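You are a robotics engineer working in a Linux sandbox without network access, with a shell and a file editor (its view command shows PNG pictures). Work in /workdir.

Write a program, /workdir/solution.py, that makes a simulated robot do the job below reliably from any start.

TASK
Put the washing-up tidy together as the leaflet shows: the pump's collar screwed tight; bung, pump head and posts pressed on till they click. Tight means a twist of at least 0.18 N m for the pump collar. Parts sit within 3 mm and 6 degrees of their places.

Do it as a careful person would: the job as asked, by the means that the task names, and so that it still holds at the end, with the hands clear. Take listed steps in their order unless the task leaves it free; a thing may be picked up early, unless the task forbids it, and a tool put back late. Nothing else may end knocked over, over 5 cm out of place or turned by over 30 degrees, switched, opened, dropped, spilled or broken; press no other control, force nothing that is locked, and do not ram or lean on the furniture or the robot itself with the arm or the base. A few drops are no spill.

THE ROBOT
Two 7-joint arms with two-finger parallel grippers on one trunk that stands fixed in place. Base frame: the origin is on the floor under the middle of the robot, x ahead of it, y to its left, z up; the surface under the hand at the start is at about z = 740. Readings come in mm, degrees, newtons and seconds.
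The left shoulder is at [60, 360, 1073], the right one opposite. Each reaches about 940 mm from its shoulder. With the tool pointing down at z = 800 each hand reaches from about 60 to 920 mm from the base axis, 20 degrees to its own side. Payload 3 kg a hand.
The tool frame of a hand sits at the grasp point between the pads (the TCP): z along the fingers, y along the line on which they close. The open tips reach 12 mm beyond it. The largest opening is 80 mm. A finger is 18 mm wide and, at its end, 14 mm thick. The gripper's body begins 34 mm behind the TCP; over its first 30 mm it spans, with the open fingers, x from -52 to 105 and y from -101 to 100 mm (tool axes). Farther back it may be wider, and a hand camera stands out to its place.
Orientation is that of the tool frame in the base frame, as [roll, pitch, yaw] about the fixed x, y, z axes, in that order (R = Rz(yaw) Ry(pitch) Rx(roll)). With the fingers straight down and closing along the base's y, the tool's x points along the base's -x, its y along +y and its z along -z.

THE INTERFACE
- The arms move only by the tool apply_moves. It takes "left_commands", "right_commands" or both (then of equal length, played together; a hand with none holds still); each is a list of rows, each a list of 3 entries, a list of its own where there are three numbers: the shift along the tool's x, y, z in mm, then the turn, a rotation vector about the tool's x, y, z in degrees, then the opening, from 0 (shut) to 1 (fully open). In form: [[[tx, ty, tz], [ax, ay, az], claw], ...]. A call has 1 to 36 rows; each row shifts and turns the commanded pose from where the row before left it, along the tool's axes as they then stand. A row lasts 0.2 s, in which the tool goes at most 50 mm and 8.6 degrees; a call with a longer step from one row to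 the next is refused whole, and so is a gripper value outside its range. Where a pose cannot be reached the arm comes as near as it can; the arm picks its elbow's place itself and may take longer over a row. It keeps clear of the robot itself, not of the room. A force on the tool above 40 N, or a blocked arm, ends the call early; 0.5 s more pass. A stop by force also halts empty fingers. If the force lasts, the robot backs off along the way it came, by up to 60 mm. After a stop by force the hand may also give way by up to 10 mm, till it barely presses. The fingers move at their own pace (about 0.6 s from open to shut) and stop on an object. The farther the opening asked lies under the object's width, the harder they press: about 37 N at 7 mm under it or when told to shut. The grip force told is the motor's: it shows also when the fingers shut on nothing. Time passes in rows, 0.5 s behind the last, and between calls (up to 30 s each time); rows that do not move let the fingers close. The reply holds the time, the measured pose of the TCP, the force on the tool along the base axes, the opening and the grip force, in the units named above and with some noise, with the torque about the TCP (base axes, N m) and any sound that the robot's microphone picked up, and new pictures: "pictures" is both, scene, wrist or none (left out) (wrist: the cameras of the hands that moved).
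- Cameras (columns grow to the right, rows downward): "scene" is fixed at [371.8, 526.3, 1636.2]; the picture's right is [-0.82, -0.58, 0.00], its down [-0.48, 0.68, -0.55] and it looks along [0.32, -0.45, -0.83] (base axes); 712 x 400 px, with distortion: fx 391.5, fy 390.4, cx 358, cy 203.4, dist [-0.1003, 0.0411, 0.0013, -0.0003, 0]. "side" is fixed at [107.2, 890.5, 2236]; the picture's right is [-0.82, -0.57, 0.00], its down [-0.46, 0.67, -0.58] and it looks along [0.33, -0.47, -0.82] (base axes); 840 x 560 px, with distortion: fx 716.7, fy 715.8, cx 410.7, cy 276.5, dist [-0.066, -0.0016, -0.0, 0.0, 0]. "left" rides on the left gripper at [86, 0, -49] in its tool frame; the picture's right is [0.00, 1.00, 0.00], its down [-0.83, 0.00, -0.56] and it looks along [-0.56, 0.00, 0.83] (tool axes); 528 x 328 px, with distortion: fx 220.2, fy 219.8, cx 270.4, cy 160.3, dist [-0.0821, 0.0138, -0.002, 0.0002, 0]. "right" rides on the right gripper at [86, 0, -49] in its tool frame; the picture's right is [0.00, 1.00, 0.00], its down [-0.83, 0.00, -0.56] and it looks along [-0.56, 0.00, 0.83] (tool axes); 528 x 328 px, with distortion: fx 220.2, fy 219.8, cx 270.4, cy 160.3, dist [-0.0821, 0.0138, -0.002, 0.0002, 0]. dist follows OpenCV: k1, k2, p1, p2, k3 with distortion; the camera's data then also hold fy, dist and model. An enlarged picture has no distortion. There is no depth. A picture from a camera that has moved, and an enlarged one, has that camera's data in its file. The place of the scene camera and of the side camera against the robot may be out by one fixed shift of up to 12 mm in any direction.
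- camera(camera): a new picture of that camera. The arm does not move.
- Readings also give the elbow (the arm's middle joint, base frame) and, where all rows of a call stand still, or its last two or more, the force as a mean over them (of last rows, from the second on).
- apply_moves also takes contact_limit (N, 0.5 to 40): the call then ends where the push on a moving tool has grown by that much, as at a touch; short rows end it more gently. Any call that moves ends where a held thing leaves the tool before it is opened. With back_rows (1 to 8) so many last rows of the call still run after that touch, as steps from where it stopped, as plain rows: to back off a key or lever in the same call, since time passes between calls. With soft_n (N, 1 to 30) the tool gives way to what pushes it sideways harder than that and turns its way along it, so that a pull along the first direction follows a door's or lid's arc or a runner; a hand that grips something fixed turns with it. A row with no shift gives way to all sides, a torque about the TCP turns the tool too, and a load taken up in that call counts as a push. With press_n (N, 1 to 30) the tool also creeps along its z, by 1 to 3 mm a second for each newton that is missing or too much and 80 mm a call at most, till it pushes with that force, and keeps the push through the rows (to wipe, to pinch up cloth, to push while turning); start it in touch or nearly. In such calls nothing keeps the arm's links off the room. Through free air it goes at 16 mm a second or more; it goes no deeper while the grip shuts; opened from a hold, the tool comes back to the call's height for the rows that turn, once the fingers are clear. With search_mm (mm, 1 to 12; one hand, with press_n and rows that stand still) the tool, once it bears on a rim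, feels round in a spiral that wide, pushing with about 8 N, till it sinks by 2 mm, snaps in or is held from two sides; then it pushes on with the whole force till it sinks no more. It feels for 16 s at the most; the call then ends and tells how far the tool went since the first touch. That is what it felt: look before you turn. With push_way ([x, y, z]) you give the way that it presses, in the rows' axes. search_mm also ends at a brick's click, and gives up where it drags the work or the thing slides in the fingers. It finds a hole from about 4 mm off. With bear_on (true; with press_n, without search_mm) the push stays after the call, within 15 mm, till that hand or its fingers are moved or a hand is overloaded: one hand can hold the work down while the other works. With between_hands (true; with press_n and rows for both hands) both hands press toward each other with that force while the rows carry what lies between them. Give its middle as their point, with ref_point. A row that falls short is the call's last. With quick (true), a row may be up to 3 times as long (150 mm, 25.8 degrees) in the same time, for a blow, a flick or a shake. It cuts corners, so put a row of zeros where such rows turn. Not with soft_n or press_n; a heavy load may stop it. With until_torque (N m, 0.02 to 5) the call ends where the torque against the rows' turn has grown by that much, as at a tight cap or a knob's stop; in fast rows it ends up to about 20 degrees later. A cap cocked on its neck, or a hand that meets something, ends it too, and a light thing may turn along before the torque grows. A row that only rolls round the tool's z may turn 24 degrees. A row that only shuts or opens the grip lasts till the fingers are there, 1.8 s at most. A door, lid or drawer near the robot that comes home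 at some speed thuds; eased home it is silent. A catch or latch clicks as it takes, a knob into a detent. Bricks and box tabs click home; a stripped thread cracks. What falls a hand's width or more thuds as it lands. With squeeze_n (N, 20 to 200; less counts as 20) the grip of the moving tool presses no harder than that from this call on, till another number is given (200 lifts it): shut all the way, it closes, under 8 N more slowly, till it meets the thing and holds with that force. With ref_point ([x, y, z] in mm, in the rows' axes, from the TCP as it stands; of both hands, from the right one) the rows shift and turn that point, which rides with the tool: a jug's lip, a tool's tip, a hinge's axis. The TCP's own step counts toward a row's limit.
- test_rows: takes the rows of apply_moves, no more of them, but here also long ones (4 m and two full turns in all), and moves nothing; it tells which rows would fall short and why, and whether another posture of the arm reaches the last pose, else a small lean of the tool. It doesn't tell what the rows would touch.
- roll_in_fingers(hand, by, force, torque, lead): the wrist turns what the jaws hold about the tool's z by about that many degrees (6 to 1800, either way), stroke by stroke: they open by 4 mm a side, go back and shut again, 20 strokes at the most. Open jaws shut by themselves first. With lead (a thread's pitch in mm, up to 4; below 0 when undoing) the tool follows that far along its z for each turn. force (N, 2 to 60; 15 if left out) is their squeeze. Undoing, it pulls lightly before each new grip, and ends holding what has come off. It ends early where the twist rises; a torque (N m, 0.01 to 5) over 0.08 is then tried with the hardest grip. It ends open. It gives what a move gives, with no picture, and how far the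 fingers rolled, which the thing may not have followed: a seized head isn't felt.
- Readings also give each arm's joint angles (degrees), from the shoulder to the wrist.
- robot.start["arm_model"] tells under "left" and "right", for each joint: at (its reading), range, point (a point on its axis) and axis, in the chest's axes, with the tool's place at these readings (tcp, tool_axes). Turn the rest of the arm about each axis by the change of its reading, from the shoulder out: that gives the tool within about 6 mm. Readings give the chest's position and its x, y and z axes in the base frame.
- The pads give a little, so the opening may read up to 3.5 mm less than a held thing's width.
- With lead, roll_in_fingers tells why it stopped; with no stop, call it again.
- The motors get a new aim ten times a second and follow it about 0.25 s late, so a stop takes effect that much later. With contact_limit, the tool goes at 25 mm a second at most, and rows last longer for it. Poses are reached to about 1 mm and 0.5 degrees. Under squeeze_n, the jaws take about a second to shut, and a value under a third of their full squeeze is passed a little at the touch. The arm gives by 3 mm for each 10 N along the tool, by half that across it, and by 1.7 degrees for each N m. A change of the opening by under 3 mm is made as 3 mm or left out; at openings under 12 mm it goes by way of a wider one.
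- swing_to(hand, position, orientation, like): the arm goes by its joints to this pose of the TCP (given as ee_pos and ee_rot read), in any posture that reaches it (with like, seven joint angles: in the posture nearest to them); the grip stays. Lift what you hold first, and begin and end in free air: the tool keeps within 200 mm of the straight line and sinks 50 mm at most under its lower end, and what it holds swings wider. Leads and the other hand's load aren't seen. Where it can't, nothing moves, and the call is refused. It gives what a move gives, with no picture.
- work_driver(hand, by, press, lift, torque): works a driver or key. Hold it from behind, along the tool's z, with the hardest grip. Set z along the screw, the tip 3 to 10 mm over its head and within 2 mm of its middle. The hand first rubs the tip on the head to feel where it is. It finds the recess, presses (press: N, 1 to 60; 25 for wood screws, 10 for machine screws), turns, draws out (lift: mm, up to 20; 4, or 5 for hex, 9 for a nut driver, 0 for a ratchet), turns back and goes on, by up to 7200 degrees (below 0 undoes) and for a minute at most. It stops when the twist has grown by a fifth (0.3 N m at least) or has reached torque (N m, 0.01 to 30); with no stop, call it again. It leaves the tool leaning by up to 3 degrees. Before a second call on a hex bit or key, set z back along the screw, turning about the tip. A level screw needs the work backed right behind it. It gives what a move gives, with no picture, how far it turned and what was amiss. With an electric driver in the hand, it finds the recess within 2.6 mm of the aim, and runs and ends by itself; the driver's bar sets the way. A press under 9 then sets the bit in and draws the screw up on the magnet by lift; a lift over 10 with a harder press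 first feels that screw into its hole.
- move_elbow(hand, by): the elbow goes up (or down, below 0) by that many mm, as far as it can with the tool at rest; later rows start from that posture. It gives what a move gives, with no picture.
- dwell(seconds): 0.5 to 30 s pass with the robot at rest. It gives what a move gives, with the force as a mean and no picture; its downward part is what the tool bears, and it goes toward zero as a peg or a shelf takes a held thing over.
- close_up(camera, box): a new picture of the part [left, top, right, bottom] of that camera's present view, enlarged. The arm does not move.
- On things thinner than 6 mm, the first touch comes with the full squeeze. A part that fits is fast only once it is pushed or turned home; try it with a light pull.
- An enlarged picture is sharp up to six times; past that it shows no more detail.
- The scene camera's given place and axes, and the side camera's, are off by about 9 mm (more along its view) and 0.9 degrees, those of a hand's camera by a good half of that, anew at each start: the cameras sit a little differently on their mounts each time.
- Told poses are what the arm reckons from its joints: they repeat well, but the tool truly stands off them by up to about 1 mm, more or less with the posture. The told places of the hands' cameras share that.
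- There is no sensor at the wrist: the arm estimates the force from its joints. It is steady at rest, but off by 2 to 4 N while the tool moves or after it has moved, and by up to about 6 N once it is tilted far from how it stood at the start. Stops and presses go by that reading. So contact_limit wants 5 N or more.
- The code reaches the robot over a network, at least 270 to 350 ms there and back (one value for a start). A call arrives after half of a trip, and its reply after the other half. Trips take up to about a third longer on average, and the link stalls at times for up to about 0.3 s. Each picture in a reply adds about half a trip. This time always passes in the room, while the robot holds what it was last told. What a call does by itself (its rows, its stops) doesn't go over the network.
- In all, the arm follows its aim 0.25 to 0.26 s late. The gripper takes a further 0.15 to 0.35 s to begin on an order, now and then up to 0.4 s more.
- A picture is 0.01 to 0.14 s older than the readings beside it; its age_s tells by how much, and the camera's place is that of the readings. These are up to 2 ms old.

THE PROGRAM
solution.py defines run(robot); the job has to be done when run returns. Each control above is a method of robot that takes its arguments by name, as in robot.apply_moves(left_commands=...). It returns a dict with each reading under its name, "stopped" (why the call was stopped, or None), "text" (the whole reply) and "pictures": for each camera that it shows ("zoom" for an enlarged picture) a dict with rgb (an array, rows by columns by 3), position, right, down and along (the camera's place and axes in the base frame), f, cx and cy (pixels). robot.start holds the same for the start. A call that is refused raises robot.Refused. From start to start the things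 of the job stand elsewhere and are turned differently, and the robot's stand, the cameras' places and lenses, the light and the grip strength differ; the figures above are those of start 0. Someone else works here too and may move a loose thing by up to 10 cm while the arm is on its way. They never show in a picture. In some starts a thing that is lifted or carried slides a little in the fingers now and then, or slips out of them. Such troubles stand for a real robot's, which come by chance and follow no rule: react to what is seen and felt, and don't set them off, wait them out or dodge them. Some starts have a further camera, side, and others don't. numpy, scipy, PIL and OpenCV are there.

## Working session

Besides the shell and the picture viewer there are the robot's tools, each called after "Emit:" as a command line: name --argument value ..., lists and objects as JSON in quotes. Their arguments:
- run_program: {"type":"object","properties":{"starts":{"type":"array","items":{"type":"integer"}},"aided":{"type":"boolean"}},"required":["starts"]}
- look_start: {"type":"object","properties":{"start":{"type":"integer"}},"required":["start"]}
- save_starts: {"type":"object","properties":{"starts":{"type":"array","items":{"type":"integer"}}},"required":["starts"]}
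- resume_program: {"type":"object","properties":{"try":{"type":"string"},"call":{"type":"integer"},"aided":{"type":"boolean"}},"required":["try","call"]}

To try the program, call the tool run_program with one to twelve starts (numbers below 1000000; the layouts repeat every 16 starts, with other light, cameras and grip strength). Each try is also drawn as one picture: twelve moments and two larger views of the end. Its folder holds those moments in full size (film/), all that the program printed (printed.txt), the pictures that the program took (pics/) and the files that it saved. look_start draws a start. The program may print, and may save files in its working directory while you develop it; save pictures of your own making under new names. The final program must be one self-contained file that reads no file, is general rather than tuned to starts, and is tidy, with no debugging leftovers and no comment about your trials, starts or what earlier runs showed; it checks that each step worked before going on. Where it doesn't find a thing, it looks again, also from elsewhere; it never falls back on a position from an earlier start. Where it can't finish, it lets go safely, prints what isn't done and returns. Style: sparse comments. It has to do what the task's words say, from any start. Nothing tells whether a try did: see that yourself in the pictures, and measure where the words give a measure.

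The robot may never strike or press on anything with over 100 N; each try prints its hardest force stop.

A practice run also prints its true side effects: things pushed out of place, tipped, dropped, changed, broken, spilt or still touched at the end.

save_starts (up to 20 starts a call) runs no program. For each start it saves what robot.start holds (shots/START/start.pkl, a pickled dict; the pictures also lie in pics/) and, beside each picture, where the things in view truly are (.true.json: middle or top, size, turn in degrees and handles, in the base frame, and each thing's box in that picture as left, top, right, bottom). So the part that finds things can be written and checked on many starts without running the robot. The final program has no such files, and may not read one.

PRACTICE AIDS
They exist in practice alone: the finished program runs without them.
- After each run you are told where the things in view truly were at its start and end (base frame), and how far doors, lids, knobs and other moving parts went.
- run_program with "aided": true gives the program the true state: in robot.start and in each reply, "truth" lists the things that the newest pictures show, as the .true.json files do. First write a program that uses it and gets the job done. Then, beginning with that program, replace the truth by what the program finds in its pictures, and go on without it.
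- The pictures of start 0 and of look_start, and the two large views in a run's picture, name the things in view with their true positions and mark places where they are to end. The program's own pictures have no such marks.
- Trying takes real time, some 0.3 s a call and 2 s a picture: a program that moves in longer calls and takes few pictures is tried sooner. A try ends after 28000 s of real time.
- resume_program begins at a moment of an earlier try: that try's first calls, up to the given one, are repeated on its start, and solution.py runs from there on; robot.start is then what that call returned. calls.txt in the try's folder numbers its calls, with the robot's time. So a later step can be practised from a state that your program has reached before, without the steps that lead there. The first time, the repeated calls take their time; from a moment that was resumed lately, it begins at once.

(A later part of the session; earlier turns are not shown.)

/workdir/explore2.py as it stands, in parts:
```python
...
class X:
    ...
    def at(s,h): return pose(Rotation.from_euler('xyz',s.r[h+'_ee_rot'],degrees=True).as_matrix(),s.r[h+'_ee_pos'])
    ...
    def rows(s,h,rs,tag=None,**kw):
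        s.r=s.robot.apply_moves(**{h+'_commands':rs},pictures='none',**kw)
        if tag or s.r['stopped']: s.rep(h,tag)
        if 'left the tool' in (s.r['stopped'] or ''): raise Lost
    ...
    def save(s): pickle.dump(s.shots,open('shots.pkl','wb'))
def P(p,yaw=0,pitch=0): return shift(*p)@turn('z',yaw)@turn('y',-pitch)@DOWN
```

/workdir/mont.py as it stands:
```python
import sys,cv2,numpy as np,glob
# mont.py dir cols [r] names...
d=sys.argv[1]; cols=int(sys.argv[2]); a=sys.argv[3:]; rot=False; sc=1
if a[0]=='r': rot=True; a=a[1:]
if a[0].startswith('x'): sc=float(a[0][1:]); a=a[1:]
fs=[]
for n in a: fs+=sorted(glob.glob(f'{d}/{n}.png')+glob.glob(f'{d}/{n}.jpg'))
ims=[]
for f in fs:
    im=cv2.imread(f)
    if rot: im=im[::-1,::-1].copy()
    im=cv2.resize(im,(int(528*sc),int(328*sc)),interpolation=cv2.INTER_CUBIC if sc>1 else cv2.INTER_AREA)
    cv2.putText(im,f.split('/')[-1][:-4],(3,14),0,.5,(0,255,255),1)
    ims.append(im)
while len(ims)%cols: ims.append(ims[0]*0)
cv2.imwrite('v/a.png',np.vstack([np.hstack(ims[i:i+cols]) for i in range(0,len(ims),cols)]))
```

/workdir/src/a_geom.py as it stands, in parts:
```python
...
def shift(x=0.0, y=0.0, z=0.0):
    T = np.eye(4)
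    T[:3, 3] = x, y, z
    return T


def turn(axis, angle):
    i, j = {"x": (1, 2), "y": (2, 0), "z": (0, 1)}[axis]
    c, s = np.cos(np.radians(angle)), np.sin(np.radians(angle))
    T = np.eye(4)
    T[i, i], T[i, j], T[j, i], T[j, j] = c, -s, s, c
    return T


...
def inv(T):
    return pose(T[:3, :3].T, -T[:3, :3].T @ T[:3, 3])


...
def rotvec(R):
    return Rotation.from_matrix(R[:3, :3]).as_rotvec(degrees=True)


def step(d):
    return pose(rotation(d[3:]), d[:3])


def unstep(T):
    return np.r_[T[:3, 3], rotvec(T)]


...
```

Emit:
run_program --starts '[24]' --aided true

```text
start 24: the program ran to its end; ended at 528 s after 251 calls; force stops 3, the hardest at 44 N; side effects: none; picture: runs/008_start24/film.png
truly, at the start (base frame, mm): tidy base middle [596.0, -48.0, 758.0], turned -3.0 degrees; square soap flask middle [854.0, 213.0, 788.0], turned 6.0 degrees; pump tube middle [713.0, 250.0, 809.0], turned -92.0 degrees; sponge divider middle [603.0, -354.0, 777.0], turned -82.0 degrees; sponge divider middle [614.0, -433.0, 777.0], turned -82.0 degrees; brush holder middle [697.0, -180.0, 779.0], turned -118.0 degrees; bamboo bar middle [466.0, -253.0, 746.0], turned 18.0 degrees; pump collar middle [616.0, 344.0, 754.0], turned 6.0 degrees; pump head middle [644.0, 227.0, 759.0], turned 4.0 degrees; drain bung middle [608.0, 235.0, 759.0], turned -92.0 degrees; rail post middle [722.0, -409.0, 827.0], turned -82.0 degrees; rail post middle [729.0, -463.0, 827.0], turned -82.0 degrees; pump insert middle [639.0, 303.0, 785.0], turned -92.0 degrees; rail insert middle [624.0, -392.0, 749.0], turned -82.0 degrees
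truly, at the end (base frame, mm): tidy base middle [596.0, -48.0, 758.0], turned -3.0 degrees; square soap flask middle [507.0, -56.0, 801.0], turned -3.0 degrees; pump tube middle [507.0, -56.0, 827.0], turned -78.0 degrees; sponge divider middle [605.0, -355.0, 777.0], turned -82.0 degrees; sponge divider middle [616.0, -434.0, 777.0], turned -83.0 degrees; brush holder middle [697.0, -180.0, 779.0], turned -118.0 degrees; bamboo bar middle [598.0, -6.0, 779.0], turned -3.0 degrees; pump collar middle [507.0, -56.0, 853.0], turned 41.0 degrees; pump head middle [649.0, 225.0, 759.0], turned 4.0 degrees; drain bung middle [613.0, 233.0, 759.0], turned -91.0 degrees; rail post middle [777.0, -20.0, 790.0], turned -139.0 degrees; rail post middle [684.0, 78.0, 754.0], turned 175.0 degrees; tidy leaflet middle [915.0, -225.0, 873.0], turned -90.0 degrees; rail insert middle [625.0, -392.0, 749.0], turned -83.0 degrees; pump insert middle [645.0, 300.0, 785.0], turned -91.0 degrees
n the tool changed by as much as was asked; the commanded pose now lies on the row's line, as far along as the tool got"}
   press5 [491.    1.6 906.1] [-179.9    0.6 -179.9] F [1.9, -0.4, 5.3] T [-0.04, 0.23, 0.09] w 12.3 35.0  
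   press10 [491.3   1.8 906.1] [-179.9    0.6 -179.9] F [0.5, -0.5, 8.5] T [-0.06, 0.14, 0.01] w 12.3 35.2  
   press15 [492.2   2.2 905.7] [ 180.     0.5 -179.9] F [-0.2, -1.0, 15.1] T [-0.07, 0.27, 0.01] w 12.3 35.1  
   press20 [492.5   2.6 905.6] [ 180.     0.7 -179.9] F [-0.4, -2.2, 20.5] T [-0.02, 0.2, 0.02] w 12.3 34.6  
   press25 [493.1   2.8 905.7] [ 179.9    0.9 -179.9] F [0.5, -2.1, 24.1] T [-0.06, 0.2, 0.0] w 12.3 34.2  
   grip [492.2   1.9 905.5] [ 179.8    0.9 -179.9] F [1.3, 0.2, -0.6] T [0.01, 0.15, -0.02] w 36.3 0.1  
   off right [5.2 0.4] [14.7, 8.1, 25.9, 121.1, -4.9, 51.3, 43.3]
   truth [('rail post', [777.0, -20.0, 790.0], -139.0, 75, [760.0, 819.0]), ('rail post', [684.0, 78.0, 754.0], 175.0, 83, [737.0, 771.0])]
   off right [6.  0.8] [9.8, 22.1, 2.7, 149.6, -11.7, 8.2, 6.1]
   None [ 464.4 -253.3  752.3] [ 179.9   -0.3 -161.9] F [-0.6, 0.1, 2.2] T [0.07, -0.06, 0.04] w 39.9 0.1 stopped in row 1 (right hand): the force on the tool passed its limit at 40 N (the readings are from after the stop); the commanded pose is now the measured one {'stopped in row 1 (right hand)': 'the force on the tool passed its limit at 40 N (the readings are from after the stop); the commanded pose is now the measured one'}
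   fine [-0.22  0.35  0.4  -0.1  -0.1  -0.1 ]
   grip [ 466.1 -252.6  753.6] [ 1.799e+02  1.000e-01 -1.619e+02] F [-0.2, 0.3, 0.5] T [-0.07, -0.05, -0.03] w 17.1 34.3  
   fine [-0.34  0.03 -0.3   0.1  -0.1  -0.05]
   down [598.3  -5.8 910.3] [ 1.797e+02 -1.000e-01  1.769e+02] F [1.5, 0.3, 1.1] T [0.1, 0.11, -0.06] w 17.1 35.3  
   press5 [598.5  -5.8 904.7] [ 1.797e+02 -1.000e-01  1.769e+02] F [1.9, -0.3, -0.3] T [0.16, 0.13, 0.0] w 17.1 35.1  
   press10 [598.6  -5.9 880.9] [ 1.797e+02 -1.000e-01  1.769e+02] F [1.2, -0.1, 1.7] T [0.09, 0.05, -0.05] w 17.1 35.4  
   grip [598.6  -5.9 881. ] [ 1.797e+02 -1.000e-01  1.769e+02] F [1.1, -0.1, 2.0] T [0.09, 0.05, -0.06] w 40.2 0.0  
   truth [('tidy base', [596.0, -48.0, 758.0], -3.0, 0, [740.0, 777.0]), ('bamboo bar', [598.0, -6.0, 779.0], -3.0, 3, [767.0, 792.0]), ('rail post', [777.0, -20.0, 790.0], -139.0, 75, [760.0, 819.0]), ('rail post', [684.0, 78.0, 754.0], 175.0, 83, [737.0, 771.0])]
   off right [1.5 0.2] [15.1, -13.1, 27.8, 146.8, -14.4, 31.1, 54.6]
```

```bash
cd /workdir; cut -c1-230 runs/008_start24/printed.txt | sed 's/e+0[0-9]//g'
```

```text
   truth [('tidy base', [596.0, -48.0, 758.0], -3.0, 0, [740.0, 777.0]), ('square soap flask', [854.0, 213.0, 788.0], 6.0, 0, [740.0, 836.0])]
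   fine [-0.24  0.48  0.07  0.58 -0.1   0.29]
   grip [854.3 213.6 809.7] [-179.6   15.1 -174.3] F [0.4, 0.8, -1.1] T [-0.09, -0.1, 0.03] w 56.1 34.9  
   held [854.2 212.7 999.2] [-179.6   15.1 -174.3] F [-0.3, 0.0, -1.8] T [0.08, -0.09, 0.05] w 56.1 35.3  
   off left [2.4 0.4] [30.6, -12.4, 9.6, 138.8, -12.9, 44.0, 54.9]
   off left [1.6 0.2] [37.3, 24.7, 5.8, 121.2, -28.7, 25.2, 64.1]
   fine [ 0.04  0.08 -0.11 -0.12  0.   -0.43]
   down [505.4 -55.5 844.1] [180.   14.9 177.2] F [-0.9, 0.0, -1.8] T [0.1, -0.16, 0.0] w 56.1 34.5 stopped in row 5 (left hand): the force on the tool changed by as much as was asked; the commanded pose now lies on the row's line
   press5 [506.6 -55.5 842.8] [-180.    15.2  177.2] F [2.4, -0.2, 2.1] T [0.09, -0.25, -0.01] w 56.1 34.7  
   grip [506.3 -55.4 843.1] [179.9  15.5 177.1] F [-0.1, 0.8, -0.3] T [-0.06, -0.1, 0.05] w 75.0 0.0  
   off left [1.9 0.3] [34.6, 10.4, 10.3, 119.9, -18.3, 39.9, 54.8]
   truth [('square soap flask', [508.0, -55.0, 801.0], -3.0, 0, [753.0, 849.0])]
   off left [1.6 0.1] [9.2, 35.8, 0.3, 101.0, -0.4, 43.0, 9.8]
   fine [-0.1  0.3  0.1 -0.1 -0.1 -0. ]
   grip [713.4 250.1 848.8] [ 1.799  1.000e-01 -1.800] F [-1.2, -1.8, -0.2] T [0.11, -0.18, 0.13] w 14.1 34.9  
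   off left [1.5 0.3] [31.3, 17.4, 12.4, 111.7, -4.4, 51.5, 45.8]
   fine [-0.04  0.19  0.3  -0.2  -0.2  -0.  ]
   down [506.5 -56.1 866.8] [ 179.9    0.2 -180. ] F [0.4, -1.6, 1.4] T [0.2, -0.05, 0.3] w 14.1 35.4 stopped in row 23 (left hand): the force on the tool changed by as much as was asked; the commanded pose now lies on the row's l
   press5 [506.3 -55.8 866.8] [ 179.9    0.2 -180. ] F [1.0, -0.6, 5.0] T [0.15, -0.03, 0.29] w 14.1 35.0  
   grip [505.5 -56.2 866.9] [ 1.799  1.000e-01 -1.800] F [0.1, -1.9, 0.1] T [0.26, 0.03, 0.1] w 39.9 0.2  
   truth [('pump tube', [506.0, -56.0, 827.0], -92.0, 0, [767.0, 887.0])]
   off left [2.2 0.2] [6.2, 6.0, -4.8, 122.4, 0.9, 51.6, 0.8]
   fine [ 0.  -0.1 -0.3  0.1  0.   0.1]
   grip [615.5 344.3 759.2] [-179.9    0.   179.9] F [0.5, -0.2, 0.2] T [0.04, 0.01, 0.18] w 35.1 34.8  
   held [615.9 344.6 999.5] [-179.9    0.   179.9] F [0.5, -0.8, -0.7] T [0.13, 0.03, 0.12] w 35.1 35.0  
   off left [2.  0.3] [22.2, -7.9, 14.9, 130.7, 2.6, 57.2, 35.7]
   fine [-0.23 -0.03  0.8  -0.1  -0.2  -0.2 ]
   down [505.8 -56.5 871.1] [ 179.9    0.2 -119.8] F [0.1, 0.7, 0.6] T [0.06, -0.01, 0.27] w 35.1 35.1 stopped in row 12 (left hand): the force on the tool changed by as much as was asked; the commanded pose now lies on the row's 
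   press5 [506.1 -55.6 861.5] [-1.799  1.000e-01 -1.198] F [2.5, -0.8, 1.5] T [-0.03, -0.06, 0.17] w 35.1 34.4  
   truth [('pump collar', [506.0, -55.0, 856.0], 68.0, 1, [847.0, 865.0])]
   turn [506.5 -55.4 860.2] [179.7  -0.3 120.2] F [2.9, -0.9, 3.3] T [0.31, -0.11, 0.18] w 35.1 34.7  
   back [506.  -56.1 858.5] [ 179.8   -0.2 -119.9] F [2.1, 0.4, -1.4] T [0.09, 0.23, 0.07] w 35.1 35.3  
   turn [506.  -55.5 857.4] [179.9   0.  120.1] F [2.3, 1.5, 3.4] T [0.07, 0.02, 0.16] w 34.8 34.9  
   back [506.  -55.8 855.6] [ 179.7   -0.2 -120. ] F [1.2, -1.4, -0.8] T [0.22, -0.07, 0.05] w 35.1 35.1  
   turn [506.8 -55.4 854.1] [179.8  -0.3 120.4] F [1.9, 1.2, 5.6] T [0.18, 0.02, 0.09] w 35.1 34.9  
   back [506.2 -56.2 852.7] [ 1.799 -1.000e-01 -1.199] F [1.0, -0.6, 3.9] T [0.19, 0.08, 0.06] w 35.1 34.6  
   turn [506.5 -55.7 852.5] [ 179.8   -0.2 -147.7] F [0.9, -0.7, 0.9] T [-0.11, -0.13, 0.07] w 34.8 34.7 stopped in row 4 (left hand): the torque grew by the amount asked; the commanded pose is now the measured one {'stopped in ro
   tight [506.5 -55.7 852.5] [ 179.8   -0.2 -147.7] F [0.5, 0.1, 0.5] T [-0.08, -0.1, 0.07] w 34.8 34.8  
   grip [506.5 -55.7 852.7] [ 179.8   -0.2 -147.7] F [0.5, 0.7, 0.8] T [-0.2, -0.08, 0.0] w 55.8 0.1  
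   truth [('tidy base', [596.0, -48.0, 758.0], -3.0, 0, [740.0, 777.0]), ('square soap flask', [508.0, -56.0, 801.0], -2.0, 0, [753.0, 849.0]), ('pump tube', [508.0, -55.0, 827.0], -82.0, 0, [767.0, 887.0]), ('pump collar', [508.0
   off left [23.   5.4] [6.1, 33.8, 5.1, 118.5, -10.1, 22.9, -66.1]
   None [650.3 239.6 790.3] [1.734 1.000e-01 9.470] F [0.0, -1.4, -0.5] T [0.17, -0.1, -0.04] w 39.9 0.1 stopped in row 1 (left hand): the force on the tool passed its limit at 44 N (the readings are from after the stop); 
   None [651.8 237.6 792.9] [176.    0.7  94.4] F [0.0, -0.9, 2.0] T [0.05, -0.21, 0.18] w 39.9 0.1 stopped in row 1 (left hand): the force on the tool passed its limit at 43 N (the readings are from after the stop); the commanded
   fine [ -2.61   8.64 -23.9   -4.    -0.69  -0.42]
   grip [651.4 237.6 793.2] [176.3   0.8  94.4] F [-0.2, 0.8, 3.3] T [-0.1, -0.21, 0.17] w 0.0 27.3  
   off left [3.7 0.3] [4.7, 34.2, 6.5, 117.2, -9.4, 24.7, -67.3]
   off left [4.4 0.9] [1.1, 12.9, 11.0, 114.5, -3.5, 49.4, -71.7]
   held [654.  237.9 995.6] [176.6   0.8  94.3] F [0.4, -0.6, -0.6] T [0.12, -0.02, 0.18] w 0.0 26.6  
   fine [-0.21  0.05 -0.6   0.2  -0.2   0.25]
   down [505.7 -56.2 899.1] [-179.8    0.2   86.7] F [1.9, -0.2, 0.2] T [0.08, 0.07, 0.17] w 0.0 27.6 stopped in row 7 (left hand): the force on the tool changed by as much as was asked; the commanded pose now lies on the row's li
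   press5 [505.9 -56.5 899.1] [-179.9    0.2   86.7] F [0.9, 0.9, 4.3] T [0.1, 0.06, 0.17] w 0.0 27.4  
   press10 [506.  -56.6 899. ] [-180.     0.3   86.6] F [-0.9, 2.2, 10.0] T [0.15, 0.02, 0.18] w 0.0 26.8  
   press15 [506.1 -56.7 899. ] [179.9   0.3  86.6] F [-1.7, 2.2, 13.7] T [0.13, 0.02, 0.15] w 0.0 27.4  
   press20 [506.5 -56.9 899.2] [179.8   0.3  86.6] F [-3.2, 3.8, 19.6] T [0.16, 0.01, 0.16] w 0.0 27.6  
   press25 [506.3 -57.  899.1] [179.6   0.4  86.6] F [-2.7, 3.6, 25.0] T [0.23, -0.04, 0.12] w 0.0 26.9  
   grip [506.6 -56.9 899.2] [179.9   0.3  86.5] F [-0.2, -0.5, -0.2] T [0.11, -0.19, 0.2] w 43.8 0.2  
   off left [5.3 0.3] [17.6, 16.5, 27.1, 110.6, -8.9, 54.7, -44.6]
   truth [('pump head', [649.0, 225.0, 759.0], 4.0, 0, [745.0, 773.0])]
   fine [-0.14  0.28  0.1  -0.1   0.1   0.  ]
   grip [ 603.6 -355.3  804.8] [ 1.799 -1.000e-01 -1.720] F [0.8, 0.6, -0.2] T [-0.12, 0.11, -0.09] w 11.4 34.6  
   off right [1.5 0. ] [1.9, 3.8, -1.4, 124.9, 0.2, 51.5, -7.7]
   held [ 602.2 -354.8 1000.1] [ 1.799 -1.000e-01 -1.720] F [1.2, 0.9, -0.2] T [-0.02, 0.05, -0.15] w 11.4 35.2  
   off right [1.9 0.4] [18.6, -8.9, 18.4, 131.6, 3.2, 56.8, 26.7]
   fine [ 0.15 -0.38  0.   -0.1  -0.1   0.1 ]
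   down [ 603.  -354.7  804.8] [-1.796  1.000e-01 -1.716] F [2.3, 1.2, 0.9] T [-0.13, 0.23, 0.13] w 11.4 34.9 stopped in row 7 (right hand): the force on the tool changed by as much as was asked; the commanded pose now lie
   grip [ 603.  -354.7  804.8] [-179.6    0.2 -171.6] F [2.4, 1.1, 1.1] T [-0.13, 0.22, 0.13] w 36.3 0.0  
   off right [1.6 0.4] [-8.4, 30.2, 4.5, 100.1, -2.7, 50.1, -100.7]
   fine [ 0.5   0.07  0.1   0.3  -0.4   0.1 ]
   grip [ 722.3 -409.3  883.9] [-179.7    0.4  -82.1] F [1.1, 0.8, 0.5] T [-0.01, 0.2, -0.02] w 12.3 34.7  
   held [ 722.9 -409.4 1020.7] [-179.7    0.4  -82.1] F [1.9, -1.0, -2.3] T [0.01, 0.23, 0.02] w 12.3 34.6  
   off left [2.1 0.2] [54.5, -17.5, -26.3, 145.8, 61.6, 41.0, -107.8]
   fine [-0.1   0.23 -0.2   0.    0.1  -0.1 ]
   down [706.6 -10.6 904.6] [ 1.800 -1.000e-01 -1.799] F [1.8, 0.0, 0.3] T [-0.08, 0.27, -0.02] w 12.3 35.2 stopped in row 4 (right hand): the force on the tool changed by as much as was asked; the commanded pose now lies 
   press5 [706.2 -10.8 904.5] [ 1.800 -1.000e-01 -1.799] F [0.8, -0.5, 4.7] T [-0.19, 0.38, -0.03] w 12.3 35.2  
   press10 [707.1 -10.7 904.7] [ 1.800 -1.000e-01 -1.799] F [0.6, 0.1, 9.5] T [-0.32, 0.49, -0.08] w 12.3 35.2  
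   press15 [707.2 -10.4 904.6] [ 179.9    0.4 -179.9] F [1.6, 0.4, 14.0] T [-0.34, 0.24, -0.07] w 12.3 35.3  
   press20 [707.9  -9.9 904.3] [ 180.     0.3 -179.9] F [1.4, -0.7, 18.7] T [-0.32, 0.34, -0.06] w 12.3 35.1  
   press25 [709.1  -9.8 904.3] [ 179.9    0.7 -179.9] F [1.9, -0.7, 24.7] T [-0.34, 0.38, -0.09] w 12.3 34.7  
   grip [707.9 -10.1 904.4] [-180.     1.  -179.9] F [1.5, -0.1, 0.5] T [-0.16, 0.29, -0.08] w 36.3 0.0  
   off right [8.7 0.7] [18.0, 39.2, 14.8, 74.0, -10.3, 68.1, 33.4]
   truth [('rail post', [777.0, -20.0, 790.0], -139.0, 75, [760.0, 819.0]), ('rail post', [729.0, -463.0, 827.0], -82.0, 0, [746.0, 909.0])]
   off right [2.  0.4] [-14.5, 25.4, 6.7, 91.3, -2.8, 63.5, -15.1]
   fine [-0.33 -0.55 -1.    0.1  -0.4   0.2 ]
   grip [ 729.8 -463.8  884.9] [-179.9    0.4 -171.7] F [0.8, 0.3, 0.8] T [0.0, 0.15, -0.11] w 12.3 34.9  
   off right [3.9 0.8] [13.7, 6.9, 26.9, 121.5, -3.7, 52.2, 41.9]
   fine [-0.07  0.8   0.6   0.1  -0.4  -0.1 ]
   down [491.3   1.5 906.1] [-179.9    0.4 -179.9] F [0.8, -0.4, -1.1] T [-0.02, 0.18, 0.05] w 12.3 35.3 stopped in row 3 (right hand): the force on the tool changed by as much as was asked; the commanded pose now lies on the row'
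   press5 [491.    1.6 906.1] [-179.9    0.6 -179.9] F [1.9, -0.4, 5.3] T [-0.04, 0.23, 0.09] w 12.3 35.0  
   press10 [491.3   1.8 906.1] [-179.9    0.6 -179.9] F [0.5, -0.5, 8.5] T [-0.06, 0.14, 0.01] w 12.3 35.2  
   press15 [492.2   2.2 905.7] [ 180.     0.5 -179.9] F [-0.2, -1.0, 15.1] T [-0.07, 0.27, 0.01] w 12.3 35.1  
   press20 [492.5   2.6 905.6] [ 180.     0.7 -179.9] F [-0.4, -2.2, 20.5] T [-0.02, 0.2, 0.02] w 12.3 34.6  
   press25 [493.1   2.8 905.7] [ 179.9    0.9 -179.9] F [0.5, -2.1, 24.1] T [-0.06, 0.2, 0.0] w 12.3 34.2  
   grip [492.2   1.9 905.5] [ 179.8    0.9 -179.9] F [1.3, 0.2, -0.6] T [0.01, 0.15, -0.02] w 36.3 0.1  
   off right [5.2 0.4] [14.7, 8.1, 25.9, 121.1, -4.9, 51.3, 43.3]
   truth [('rail post', [777.0, -20.0, 790.0], -139.0, 75, [760.0, 819.0]), ('rail post', [684.0, 78.0, 754.0], 175.0, 83, [737.0, 771.0])]
   off right [6.  0.8] [9.8, 22.1, 2.7, 149.6, -11.7, 8.2, 6.1]
   None [ 464.4 -253.3  752.3] [ 179.9   -0.3 -161.9] F [-0.6, 0.1, 2.2] T [0.07, -0.06, 0.04] w 39.9 0.1 stopped in row 1 (right hand): the force on the tool passed its limit at 40 N (the readings are from after the stop); the co
   fine [-0.22  0.35  0.4  -0.1  -0.1  -0.1 ]
   grip [ 466.1 -252.6  753.6] [ 1.799  1.000e-01 -1.619] F [-0.2, 0.3, 0.5] T [-0.07, -0.05, -0.03] w 17.1 34.3  
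   fine [-0.34  0.03 -0.3   0.1  -0.1  -0.05]
   down [598.3  -5.8 910.3] [ 1.797 -1.000e-01  1.769] F [1.5, 0.3, 1.1] T [0.1, 0.11, -0.06] w 17.1 35.3  
   press5 [598.5  -5.8 904.7] [ 1.797 -1.000e-01  1.769] F [1.9, -0.3, -0.3] T [0.16, 0.13, 0.0] w 17.1 35.1  
   press10 [598.6  -5.9 880.9] [ 1.797 -1.000e-01  1.769] F [1.2, -0.1, 1.7] T [0.09, 0.05, -0.05] w 17.1 35.4  
   grip [598.6  -5.9 881. ] [ 1.797 -1.000e-01  1.769] F [1.1, -0.1, 2.0] T [0.09, 0.05, -0.06] w 40.2 0.0  
   truth [('tidy base', [596.0, -48.0, 758.0], -3.0, 0, [740.0, 777.0]), ('bamboo bar', [598.0, -6.0, 779.0], -3.0, 3, [767.0, 792.0]), ('rail post', [777.0, -20.0, 790.0], -139.0, 75, [760.0, 819.0]), ('rail post', [684.0, 78.0, 
   off right [1.5 0.2] [15.1, -13.1, 27.8, 146.8, -14.4, 31.1, 54.6]
```

```bash
cd /workdir; python3 mont.py runs/008_start24 3 r 'post_o0*' 'post_u' 'post_h2' 'collar_o00' 'collar_u' 'collar_h0' 'div_o00' 'div_o10' 'div_u' 'div_h0'; cp v/a.png v/b.png; python3 mont.py runs/008_start24 3 r 'flask_*' 'bar_*' pump0; cp v/a.png v/c.png
```

```text
(no output)
```

View /workdir/v/b.png

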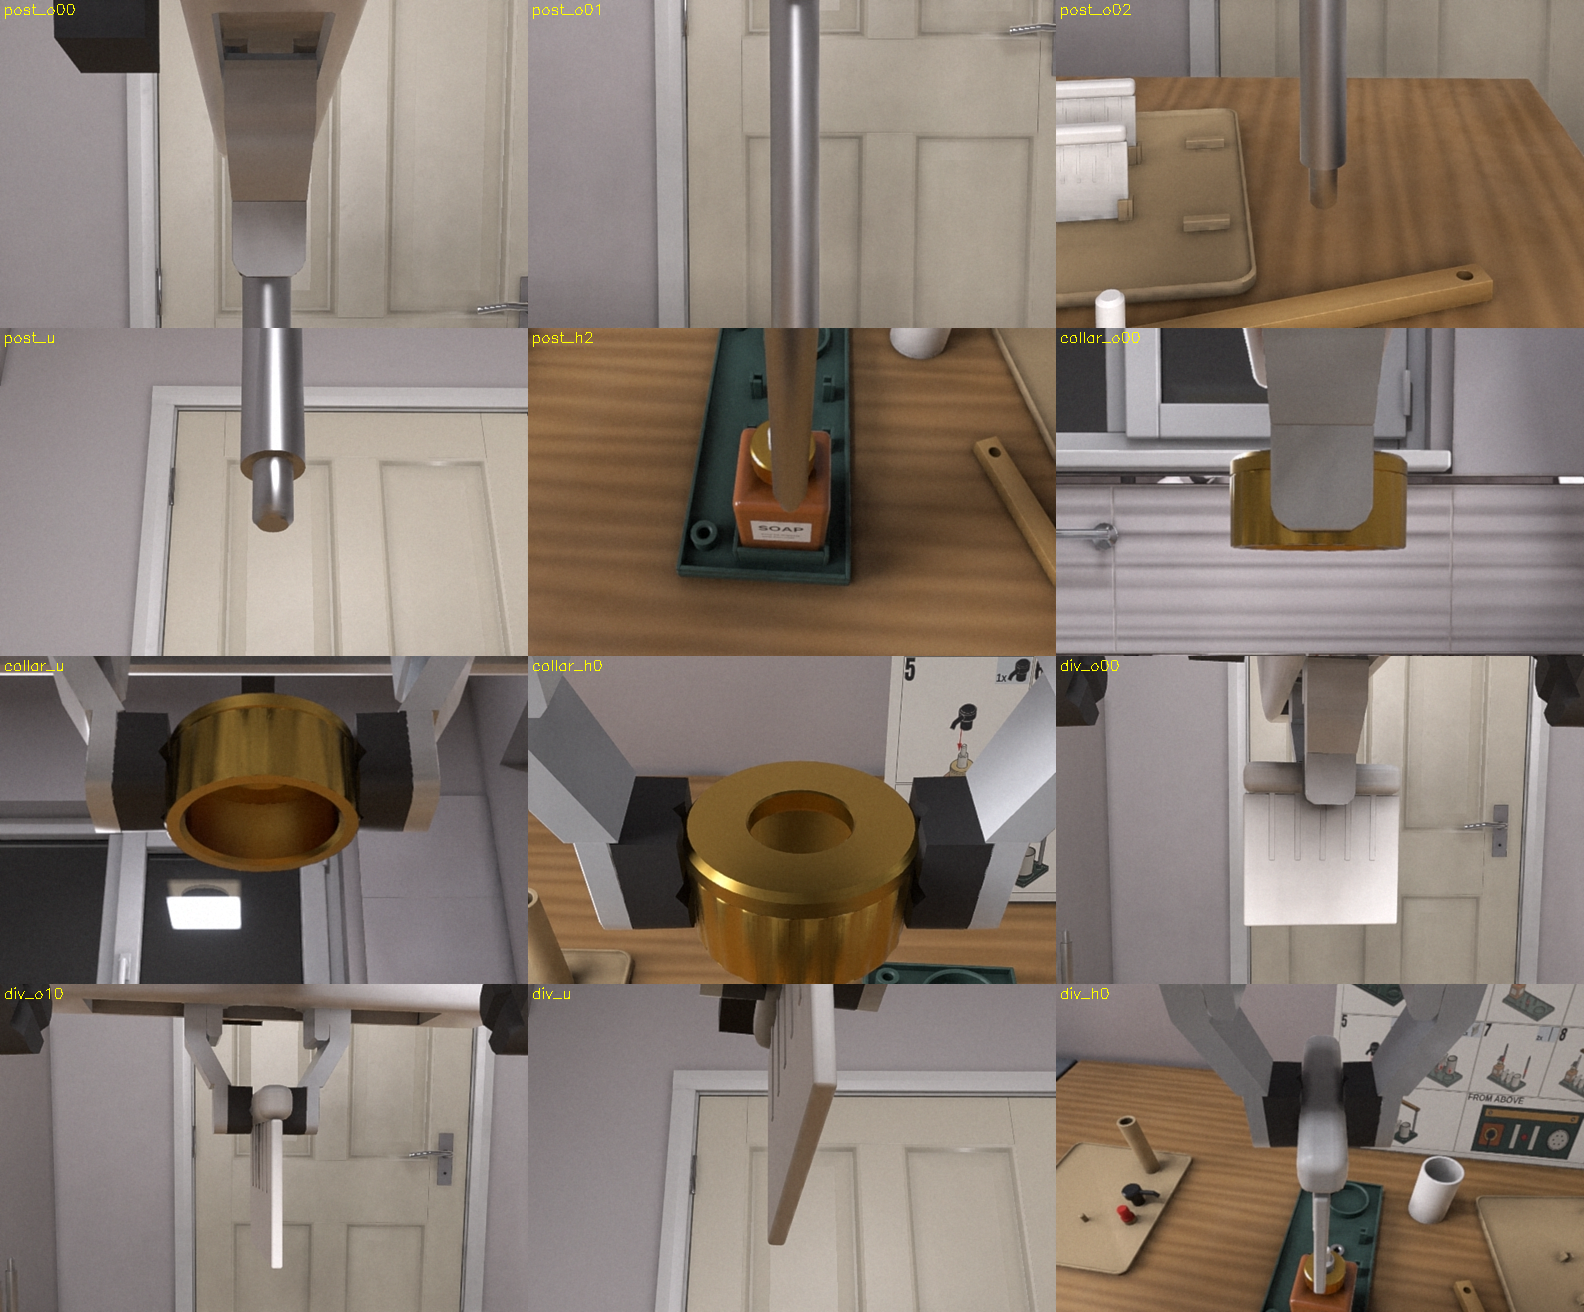

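View /workdir/v/c.png

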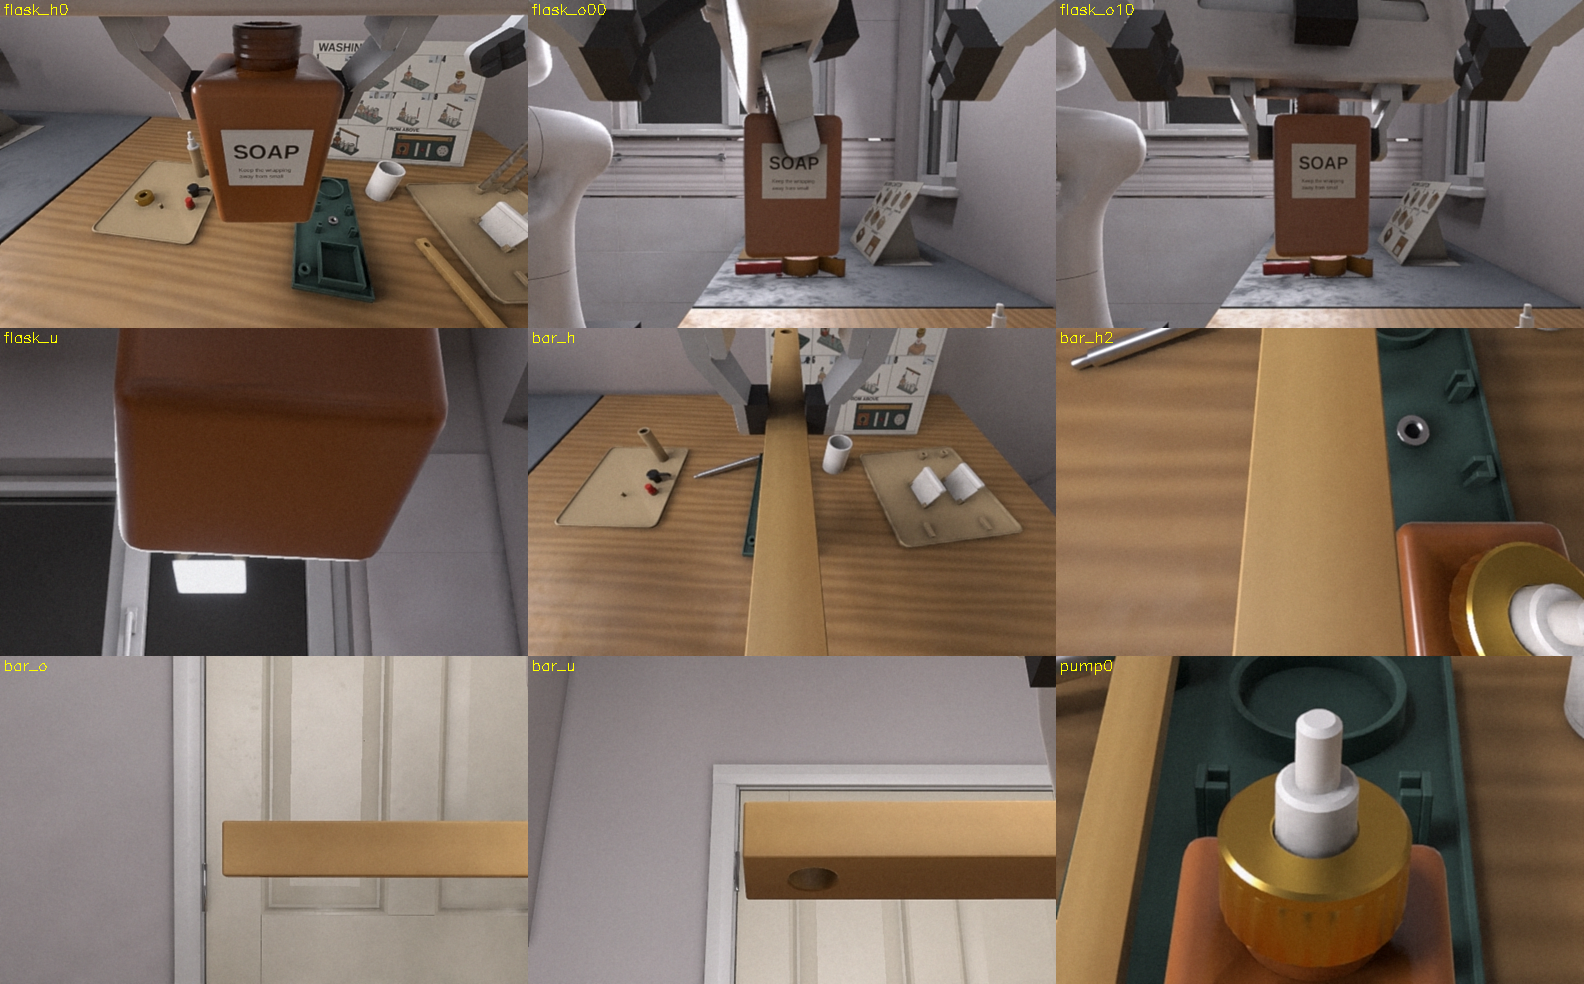

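```bash
cd /workdir; cat > e2.py <<'E'
def run(robot):
    x=X(robot); h='right'; x.go('left',P([400,400,1100]))
    rng=np.random.default_rng(0)
    def go(T,v,tail=0,ease=(.3,.65)):
        A=x.aim[h]; d=unstep(inv(A)@T); n=int(np.ceil(max(np.linalg.norm(d[:3])/v,np.linalg.norm(d[3:])/8,.1)))
        w=np.r_[ease,np.ones(n),ease[::-1],np.zeros(tail)] if n>1 else np.r_[1,np.zeros(tail)]; f=np.r_[0,np.cumsum(w)]/w.sum()
        Q=[A@step(d*k) for k in f]; rs=[[list(e[:3]),list(e[3:]),1] for e in [unstep(inv(a)@b) for a,b in zip(Q,Q[1:])]]
        t=x.r['clock']
        for i in range(0,len(rs),36): x.rows(h,rs[i:i+36])
        x.aim[h]=T; out=[]; dt=x.r['clock']-t
        for i in range(3):
            E=x.at(h); out.append(str(np.round(E[:3,3]-T[:3,3],1))+str(np.round(rotvec(E@inv(T)),1)))
            if i<2: x.r=robot.dwell(seconds=.5)
        print(np.round(T[:3,3]),len(rs),round(dt,1),*out,np.round(x.r[h+'_joint angles']),x.r[h+'_force'],x.r[h+'_wrist_torque'])
    np.set_printoptions(suppress=True,linewidth=250)
    for v,tail in((30,0),(45,0),(30,2)):
        print('v',v,tail)
        for p,yaw,pit in [((466,-100,1050),0,0),((466,-100,880),0,0),((466,-100,1050),0,0),((720,-50,1050),60,0),((720,-50,900),60,0),((720,-50,1050),60,0),((500,-300,1000),-70,20),((500,50,1000),30,0),((500,50,900),30,0)]:
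            go(P(p,yaw,pit),v,tail)
    T=P((500,50,900),30,0)
    for d in [(.3,0,0),(.6,0,0),(.9,0,0),(1.5,0,0),(1.0,0,0),(0,0,0),(0,.5,0),(0,1,0),(0,2,0),(0,0,0),(0,0,-3),(0,0,-6),(0,0,0)]:
        print(d,end=' '); go(shift(*d)@T,30)
E
cat src/a_geom.py explore2.py e2.py > solution.py
```

```text
(no output)
```

Emit:
run_program --starts '[24]' --aided true

```text
start 24: the program ran to its end; ended at 206 s after 121 calls; force stops 0; side effects: none; picture: runs/009_start24/film.png
truly, at the start (base frame, mm): tidy base middle [596.0, -48.0, 758.0], turned -3.0 degrees; square soap flask middle [854.0, 213.0, 788.0], turned 6.0 degrees; pump tube middle [713.0, 250.0, 809.0], turned -92.0 degrees; sponge divider middle [603.0, -354.0, 777.0], turned -82.0 degrees; sponge divider middle [614.0, -433.0, 777.0], turned -82.0 degrees; brush holder middle [697.0, -180.0, 779.0], turned -118.0 degrees; bamboo bar middle [466.0, -253.0, 746.0], turned 18.0 degrees; pump collar middle [616.0, 344.0, 754.0], turned 6.0 degrees; pump head middle [644.0, 227.0, 759.0], turned 4.0 degrees; drain bung middle [608.0, 235.0, 759.0], turned -92.0 degrees; rail post middle [722.0, -409.0, 827.0], turned -82.0 degrees; rail post middle [729.0, -463.0, 827.0], turned -82.0 degrees; pump insert middle [639.0, 303.0, 785.0], turned -92.0 degrees; rail insert middle [624.0, -392.0, 749.0], turned -82.0 degrees
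truly, at the end (base frame, mm): tidy base middle [596.0, -48.0, 758.0], turned -3.0 degrees; square soap flask middle [854.0, 213.0, 788.0], turned 6.0 degrees; pump tube middle [713.0, 250.0, 809.0], turned -92.0 degrees; sponge divider middle [603.0, -354.0, 777.0], turned -82.0 degrees; sponge divider middle [614.0, -433.0, 777.0], turned -82.0 degrees; brush holder middle [697.0, -180.0, 779.0], turned -118.0 degrees; bamboo bar middle [466.0, -253.0, 746.0], turned 18.0 degrees; pump collar middle [616.0, 344.0, 754.0], turned 6.0 degrees; pump head middle [644.0, 227.0, 759.0], turned 4.0 degrees; drain bung middle [608.0, 235.0, 759.0], turned -92.0 degrees; rail post middle [722.0, -409.0, 827.0], turned -82.0 degrees; rail post middle [729.0, -463.0, 827.0], turned -82.0 degrees; pump insert middle [639.0, 303.0, 785.0], turned -92.0 degrees
3, 0.0] [-0.06, 0.2, 0.05]
(0.6, 0, 0) [501.  50. 900.] 1 1.0 [-0.9 -1.3  0.1][-0.3 -0.1  0.3] [-1.  -1.3  0.1][-0.3 -0.1  0.3] [-1.  -1.3  0.1][-0.3 -0.1  0.3] [ 38.  22.   6. 116.  -3.  42.  15.] [1.8, -0.3, 0.3] [0.09, 0.35, 0.06]
(0.9, 0, 0) [501.  50. 900.] 1 0.9 [-1.3 -1.3  0.1][-0.3 -0.1  0.3] [-1.3 -1.3  0.1][-0.3 -0.1  0.3] [-1.3 -1.3  0.1][-0.3 -0.1  0.3] [ 38.  22.   6. 116.  -3.  42.  15.] [1.8, -0.3, 0.3] [0.09, 0.35, 0.06]
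(1.5, 0, 0) [502.  50. 900.] 1 1.0 [-1.  -0.7  0.3][-0.3 -0.1  0.3] [-1.1 -0.7  0.2][-0.3 -0.1  0.3] [-1.1 -0.7  0.2][-0.3 -0.1  0.3] [ 38.  22.   5. 116.  -3.  42.  15.] [0.4, 0.0, -0.3] [0.07, 0.19, 0.05]
(1.0, 0, 0) [501.  50. 900.] 1 1.0 [-1.7 -1.3  0. ][-0.3 -0.1  0.3] [-1.6 -1.3  0.2][-0.3 -0.1  0.3] [-1.6 -1.3  0.2][-0.3 -0.1  0.3] [ 38.  22.   6. 116.  -3.  42.  15.] [1.3, -0.6, 0.0] [0.18, 0.28, 0.03]
(0, 0, 0) [500.  50. 900.] 1 1.0 [-1.4 -1.8  0. ][-0.3 -0.1  0.3] [-1.3 -1.6  0.1][-0.3 -0.1  0.3] [-1.3 -1.6  0.1][-0.3 -0.1  0.3] [ 38.  22.   6. 116.  -3.  42.  15.] [0.8, 0.5, 0.0] [0.06, 0.24, 0.03]
(0, 0.5, 0) [500.  50. 900.] 1 0.9 [-0.7 -0.7  0.3][-0.3 -0.1  0.3] [-0.8 -0.8  0.1][-0.3 -0.1  0.3] [-0.8 -0.8  0.1][-0.3 -0.1  0.3] [ 38.  22.   6. 116.  -3.  42.  15.] [-0.1, 0.4, -0.3] [0.07, 0.13, 0.02]
(0, 1, 0) [500.  51. 900.] 1 1.0 [-0.8 -1.3  0.1][-0.3 -0.1  0.3] [-0.8 -1.3  0.1][-0.3 -0.1  0.3] [-0.8 -1.3  0.1][-0.3 -0.1  0.3] [ 38.  22.   6. 116.  -3.  42.  15.] [-0.1, 0.4, -0.2] [0.08, 0.12, 0.03]
(0, 2, 0) [500.  52. 900.] 1 1.0 [-1.2 -1.1  0.2][-0.3 -0.1  0.3] [-1.2 -1.2  0.1][-0.3 -0.1  0.3] [-1.2 -1.2  0.1][-0.3 -0.1  0.3] [ 38.  22.   6. 116.  -3.  42.  15.] [0.8, 0.2, 0.3] [0.13, 0.2, 0.05]
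(0, 0, 0) [500.  50. 900.] 1 1.0 [-1.4 -1.8 -0.1][-0.3 -0.1  0.3] [-1.4 -1.6  0. ][-0.3 -0.1  0.3] [-1.4 -1.6  0. ][-0.3 -0.1  0.3] [ 38.  22.   6. 116.  -3.  42.  15.] [2.5, 0.1, -0.9] [0.08, 0.42, 0.07]
(0, 0, -3) [500.  50. 897.] 1 1.0 [-1.6 -1.7  0. ][-0.3 -0.1  0.3] [-1.5 -1.7  0.1][-0.3 -0.1  0.3] [-1.5 -1.7  0.1][-0.3 -0.1  0.3] [ 38.  22.   6. 116.  -3.  42.  15.] [2.4, 1.1, -0.6] [-0.07, 0.47, 0.11]
(0, 0, -6) [500.  50. 894.] 1 0.9 [-1.5 -1.5  0.2][-0.3 -0.1  0.3] [-1.5 -1.5  0.2][-0.3 -0.1  0.3] [-1.5 -1.5  0.2][-0.3 -0.1  0.3] [ 38.  22.   6. 116.  -4.  42.  15.] [0.6, 1.2, 0.3] [-0.06, 0.26, 0.14]
(0, 0, 0) [500.  50. 900.] 1 1.0 [-1.4 -1.8  0.4][-0.3 -0.1  0.3] [-1.4 -1.8  0.3][-0.3 -0.1  0.3] [-1.4 -1.8  0.3][-0.3 -0.1  0.3] [ 38.  22.   6. 116.  -3.  42.  15.] [2.1, 1.3, 0.0] [-0.14, 0.37, -0.04]
```

```bash
cd /workdir; cat > e3.py <<'E'
MOUNT=shift(86,0,-49)@turn('y',-34.2)@turn('z',90)
def run(robot):
    x=X(robot)
    def tile(name,h,box):
        r=robot.close_up(camera=h,box=box); p=r['pictures']['zoom']
        p.update(hand=h,tool=x.at(h),tools={a:x.at(a) for a in x.G},ws={a:x.r[a+'_grip_width'] for a in x.G},truth=r.get('truth')); x.shots[name]=p
    def cam(p,yaw,look):
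        T=P([0,0,0],yaw,look-34.2); return shift(*(np.array(p)-(T@MOUNT)[:3,3]))@T
    for h,s in(('left',1),('right',-1)): x.go(h,cam([400,s*400,1180],0,20),80,v=45)
    for h,s in(('left',1),('right',-1)):
        for i,(p,yaw,look) in enumerate([([400,s*400,1180],0,20),([400,s*100,1180],0,20),([680,s*280,1200],0,5)]):
            x.go(h,cam(p,yaw,look),v=45)
            tile(f'{h}{i}',h,[0,0,528,328])
            for j,(u,v) in enumerate([(20,10),(244,10),(20,154),(244,154)]): tile(f'{h}{i}_{j}',h,[u,v,u+264,v+164])
        x.go(h,cam([400,s*400,1180],0,20),v=45)
    x.save()
E
cat src/a_geom.py explore2.py e3.py > solution.py
```

```text
(no output)
```

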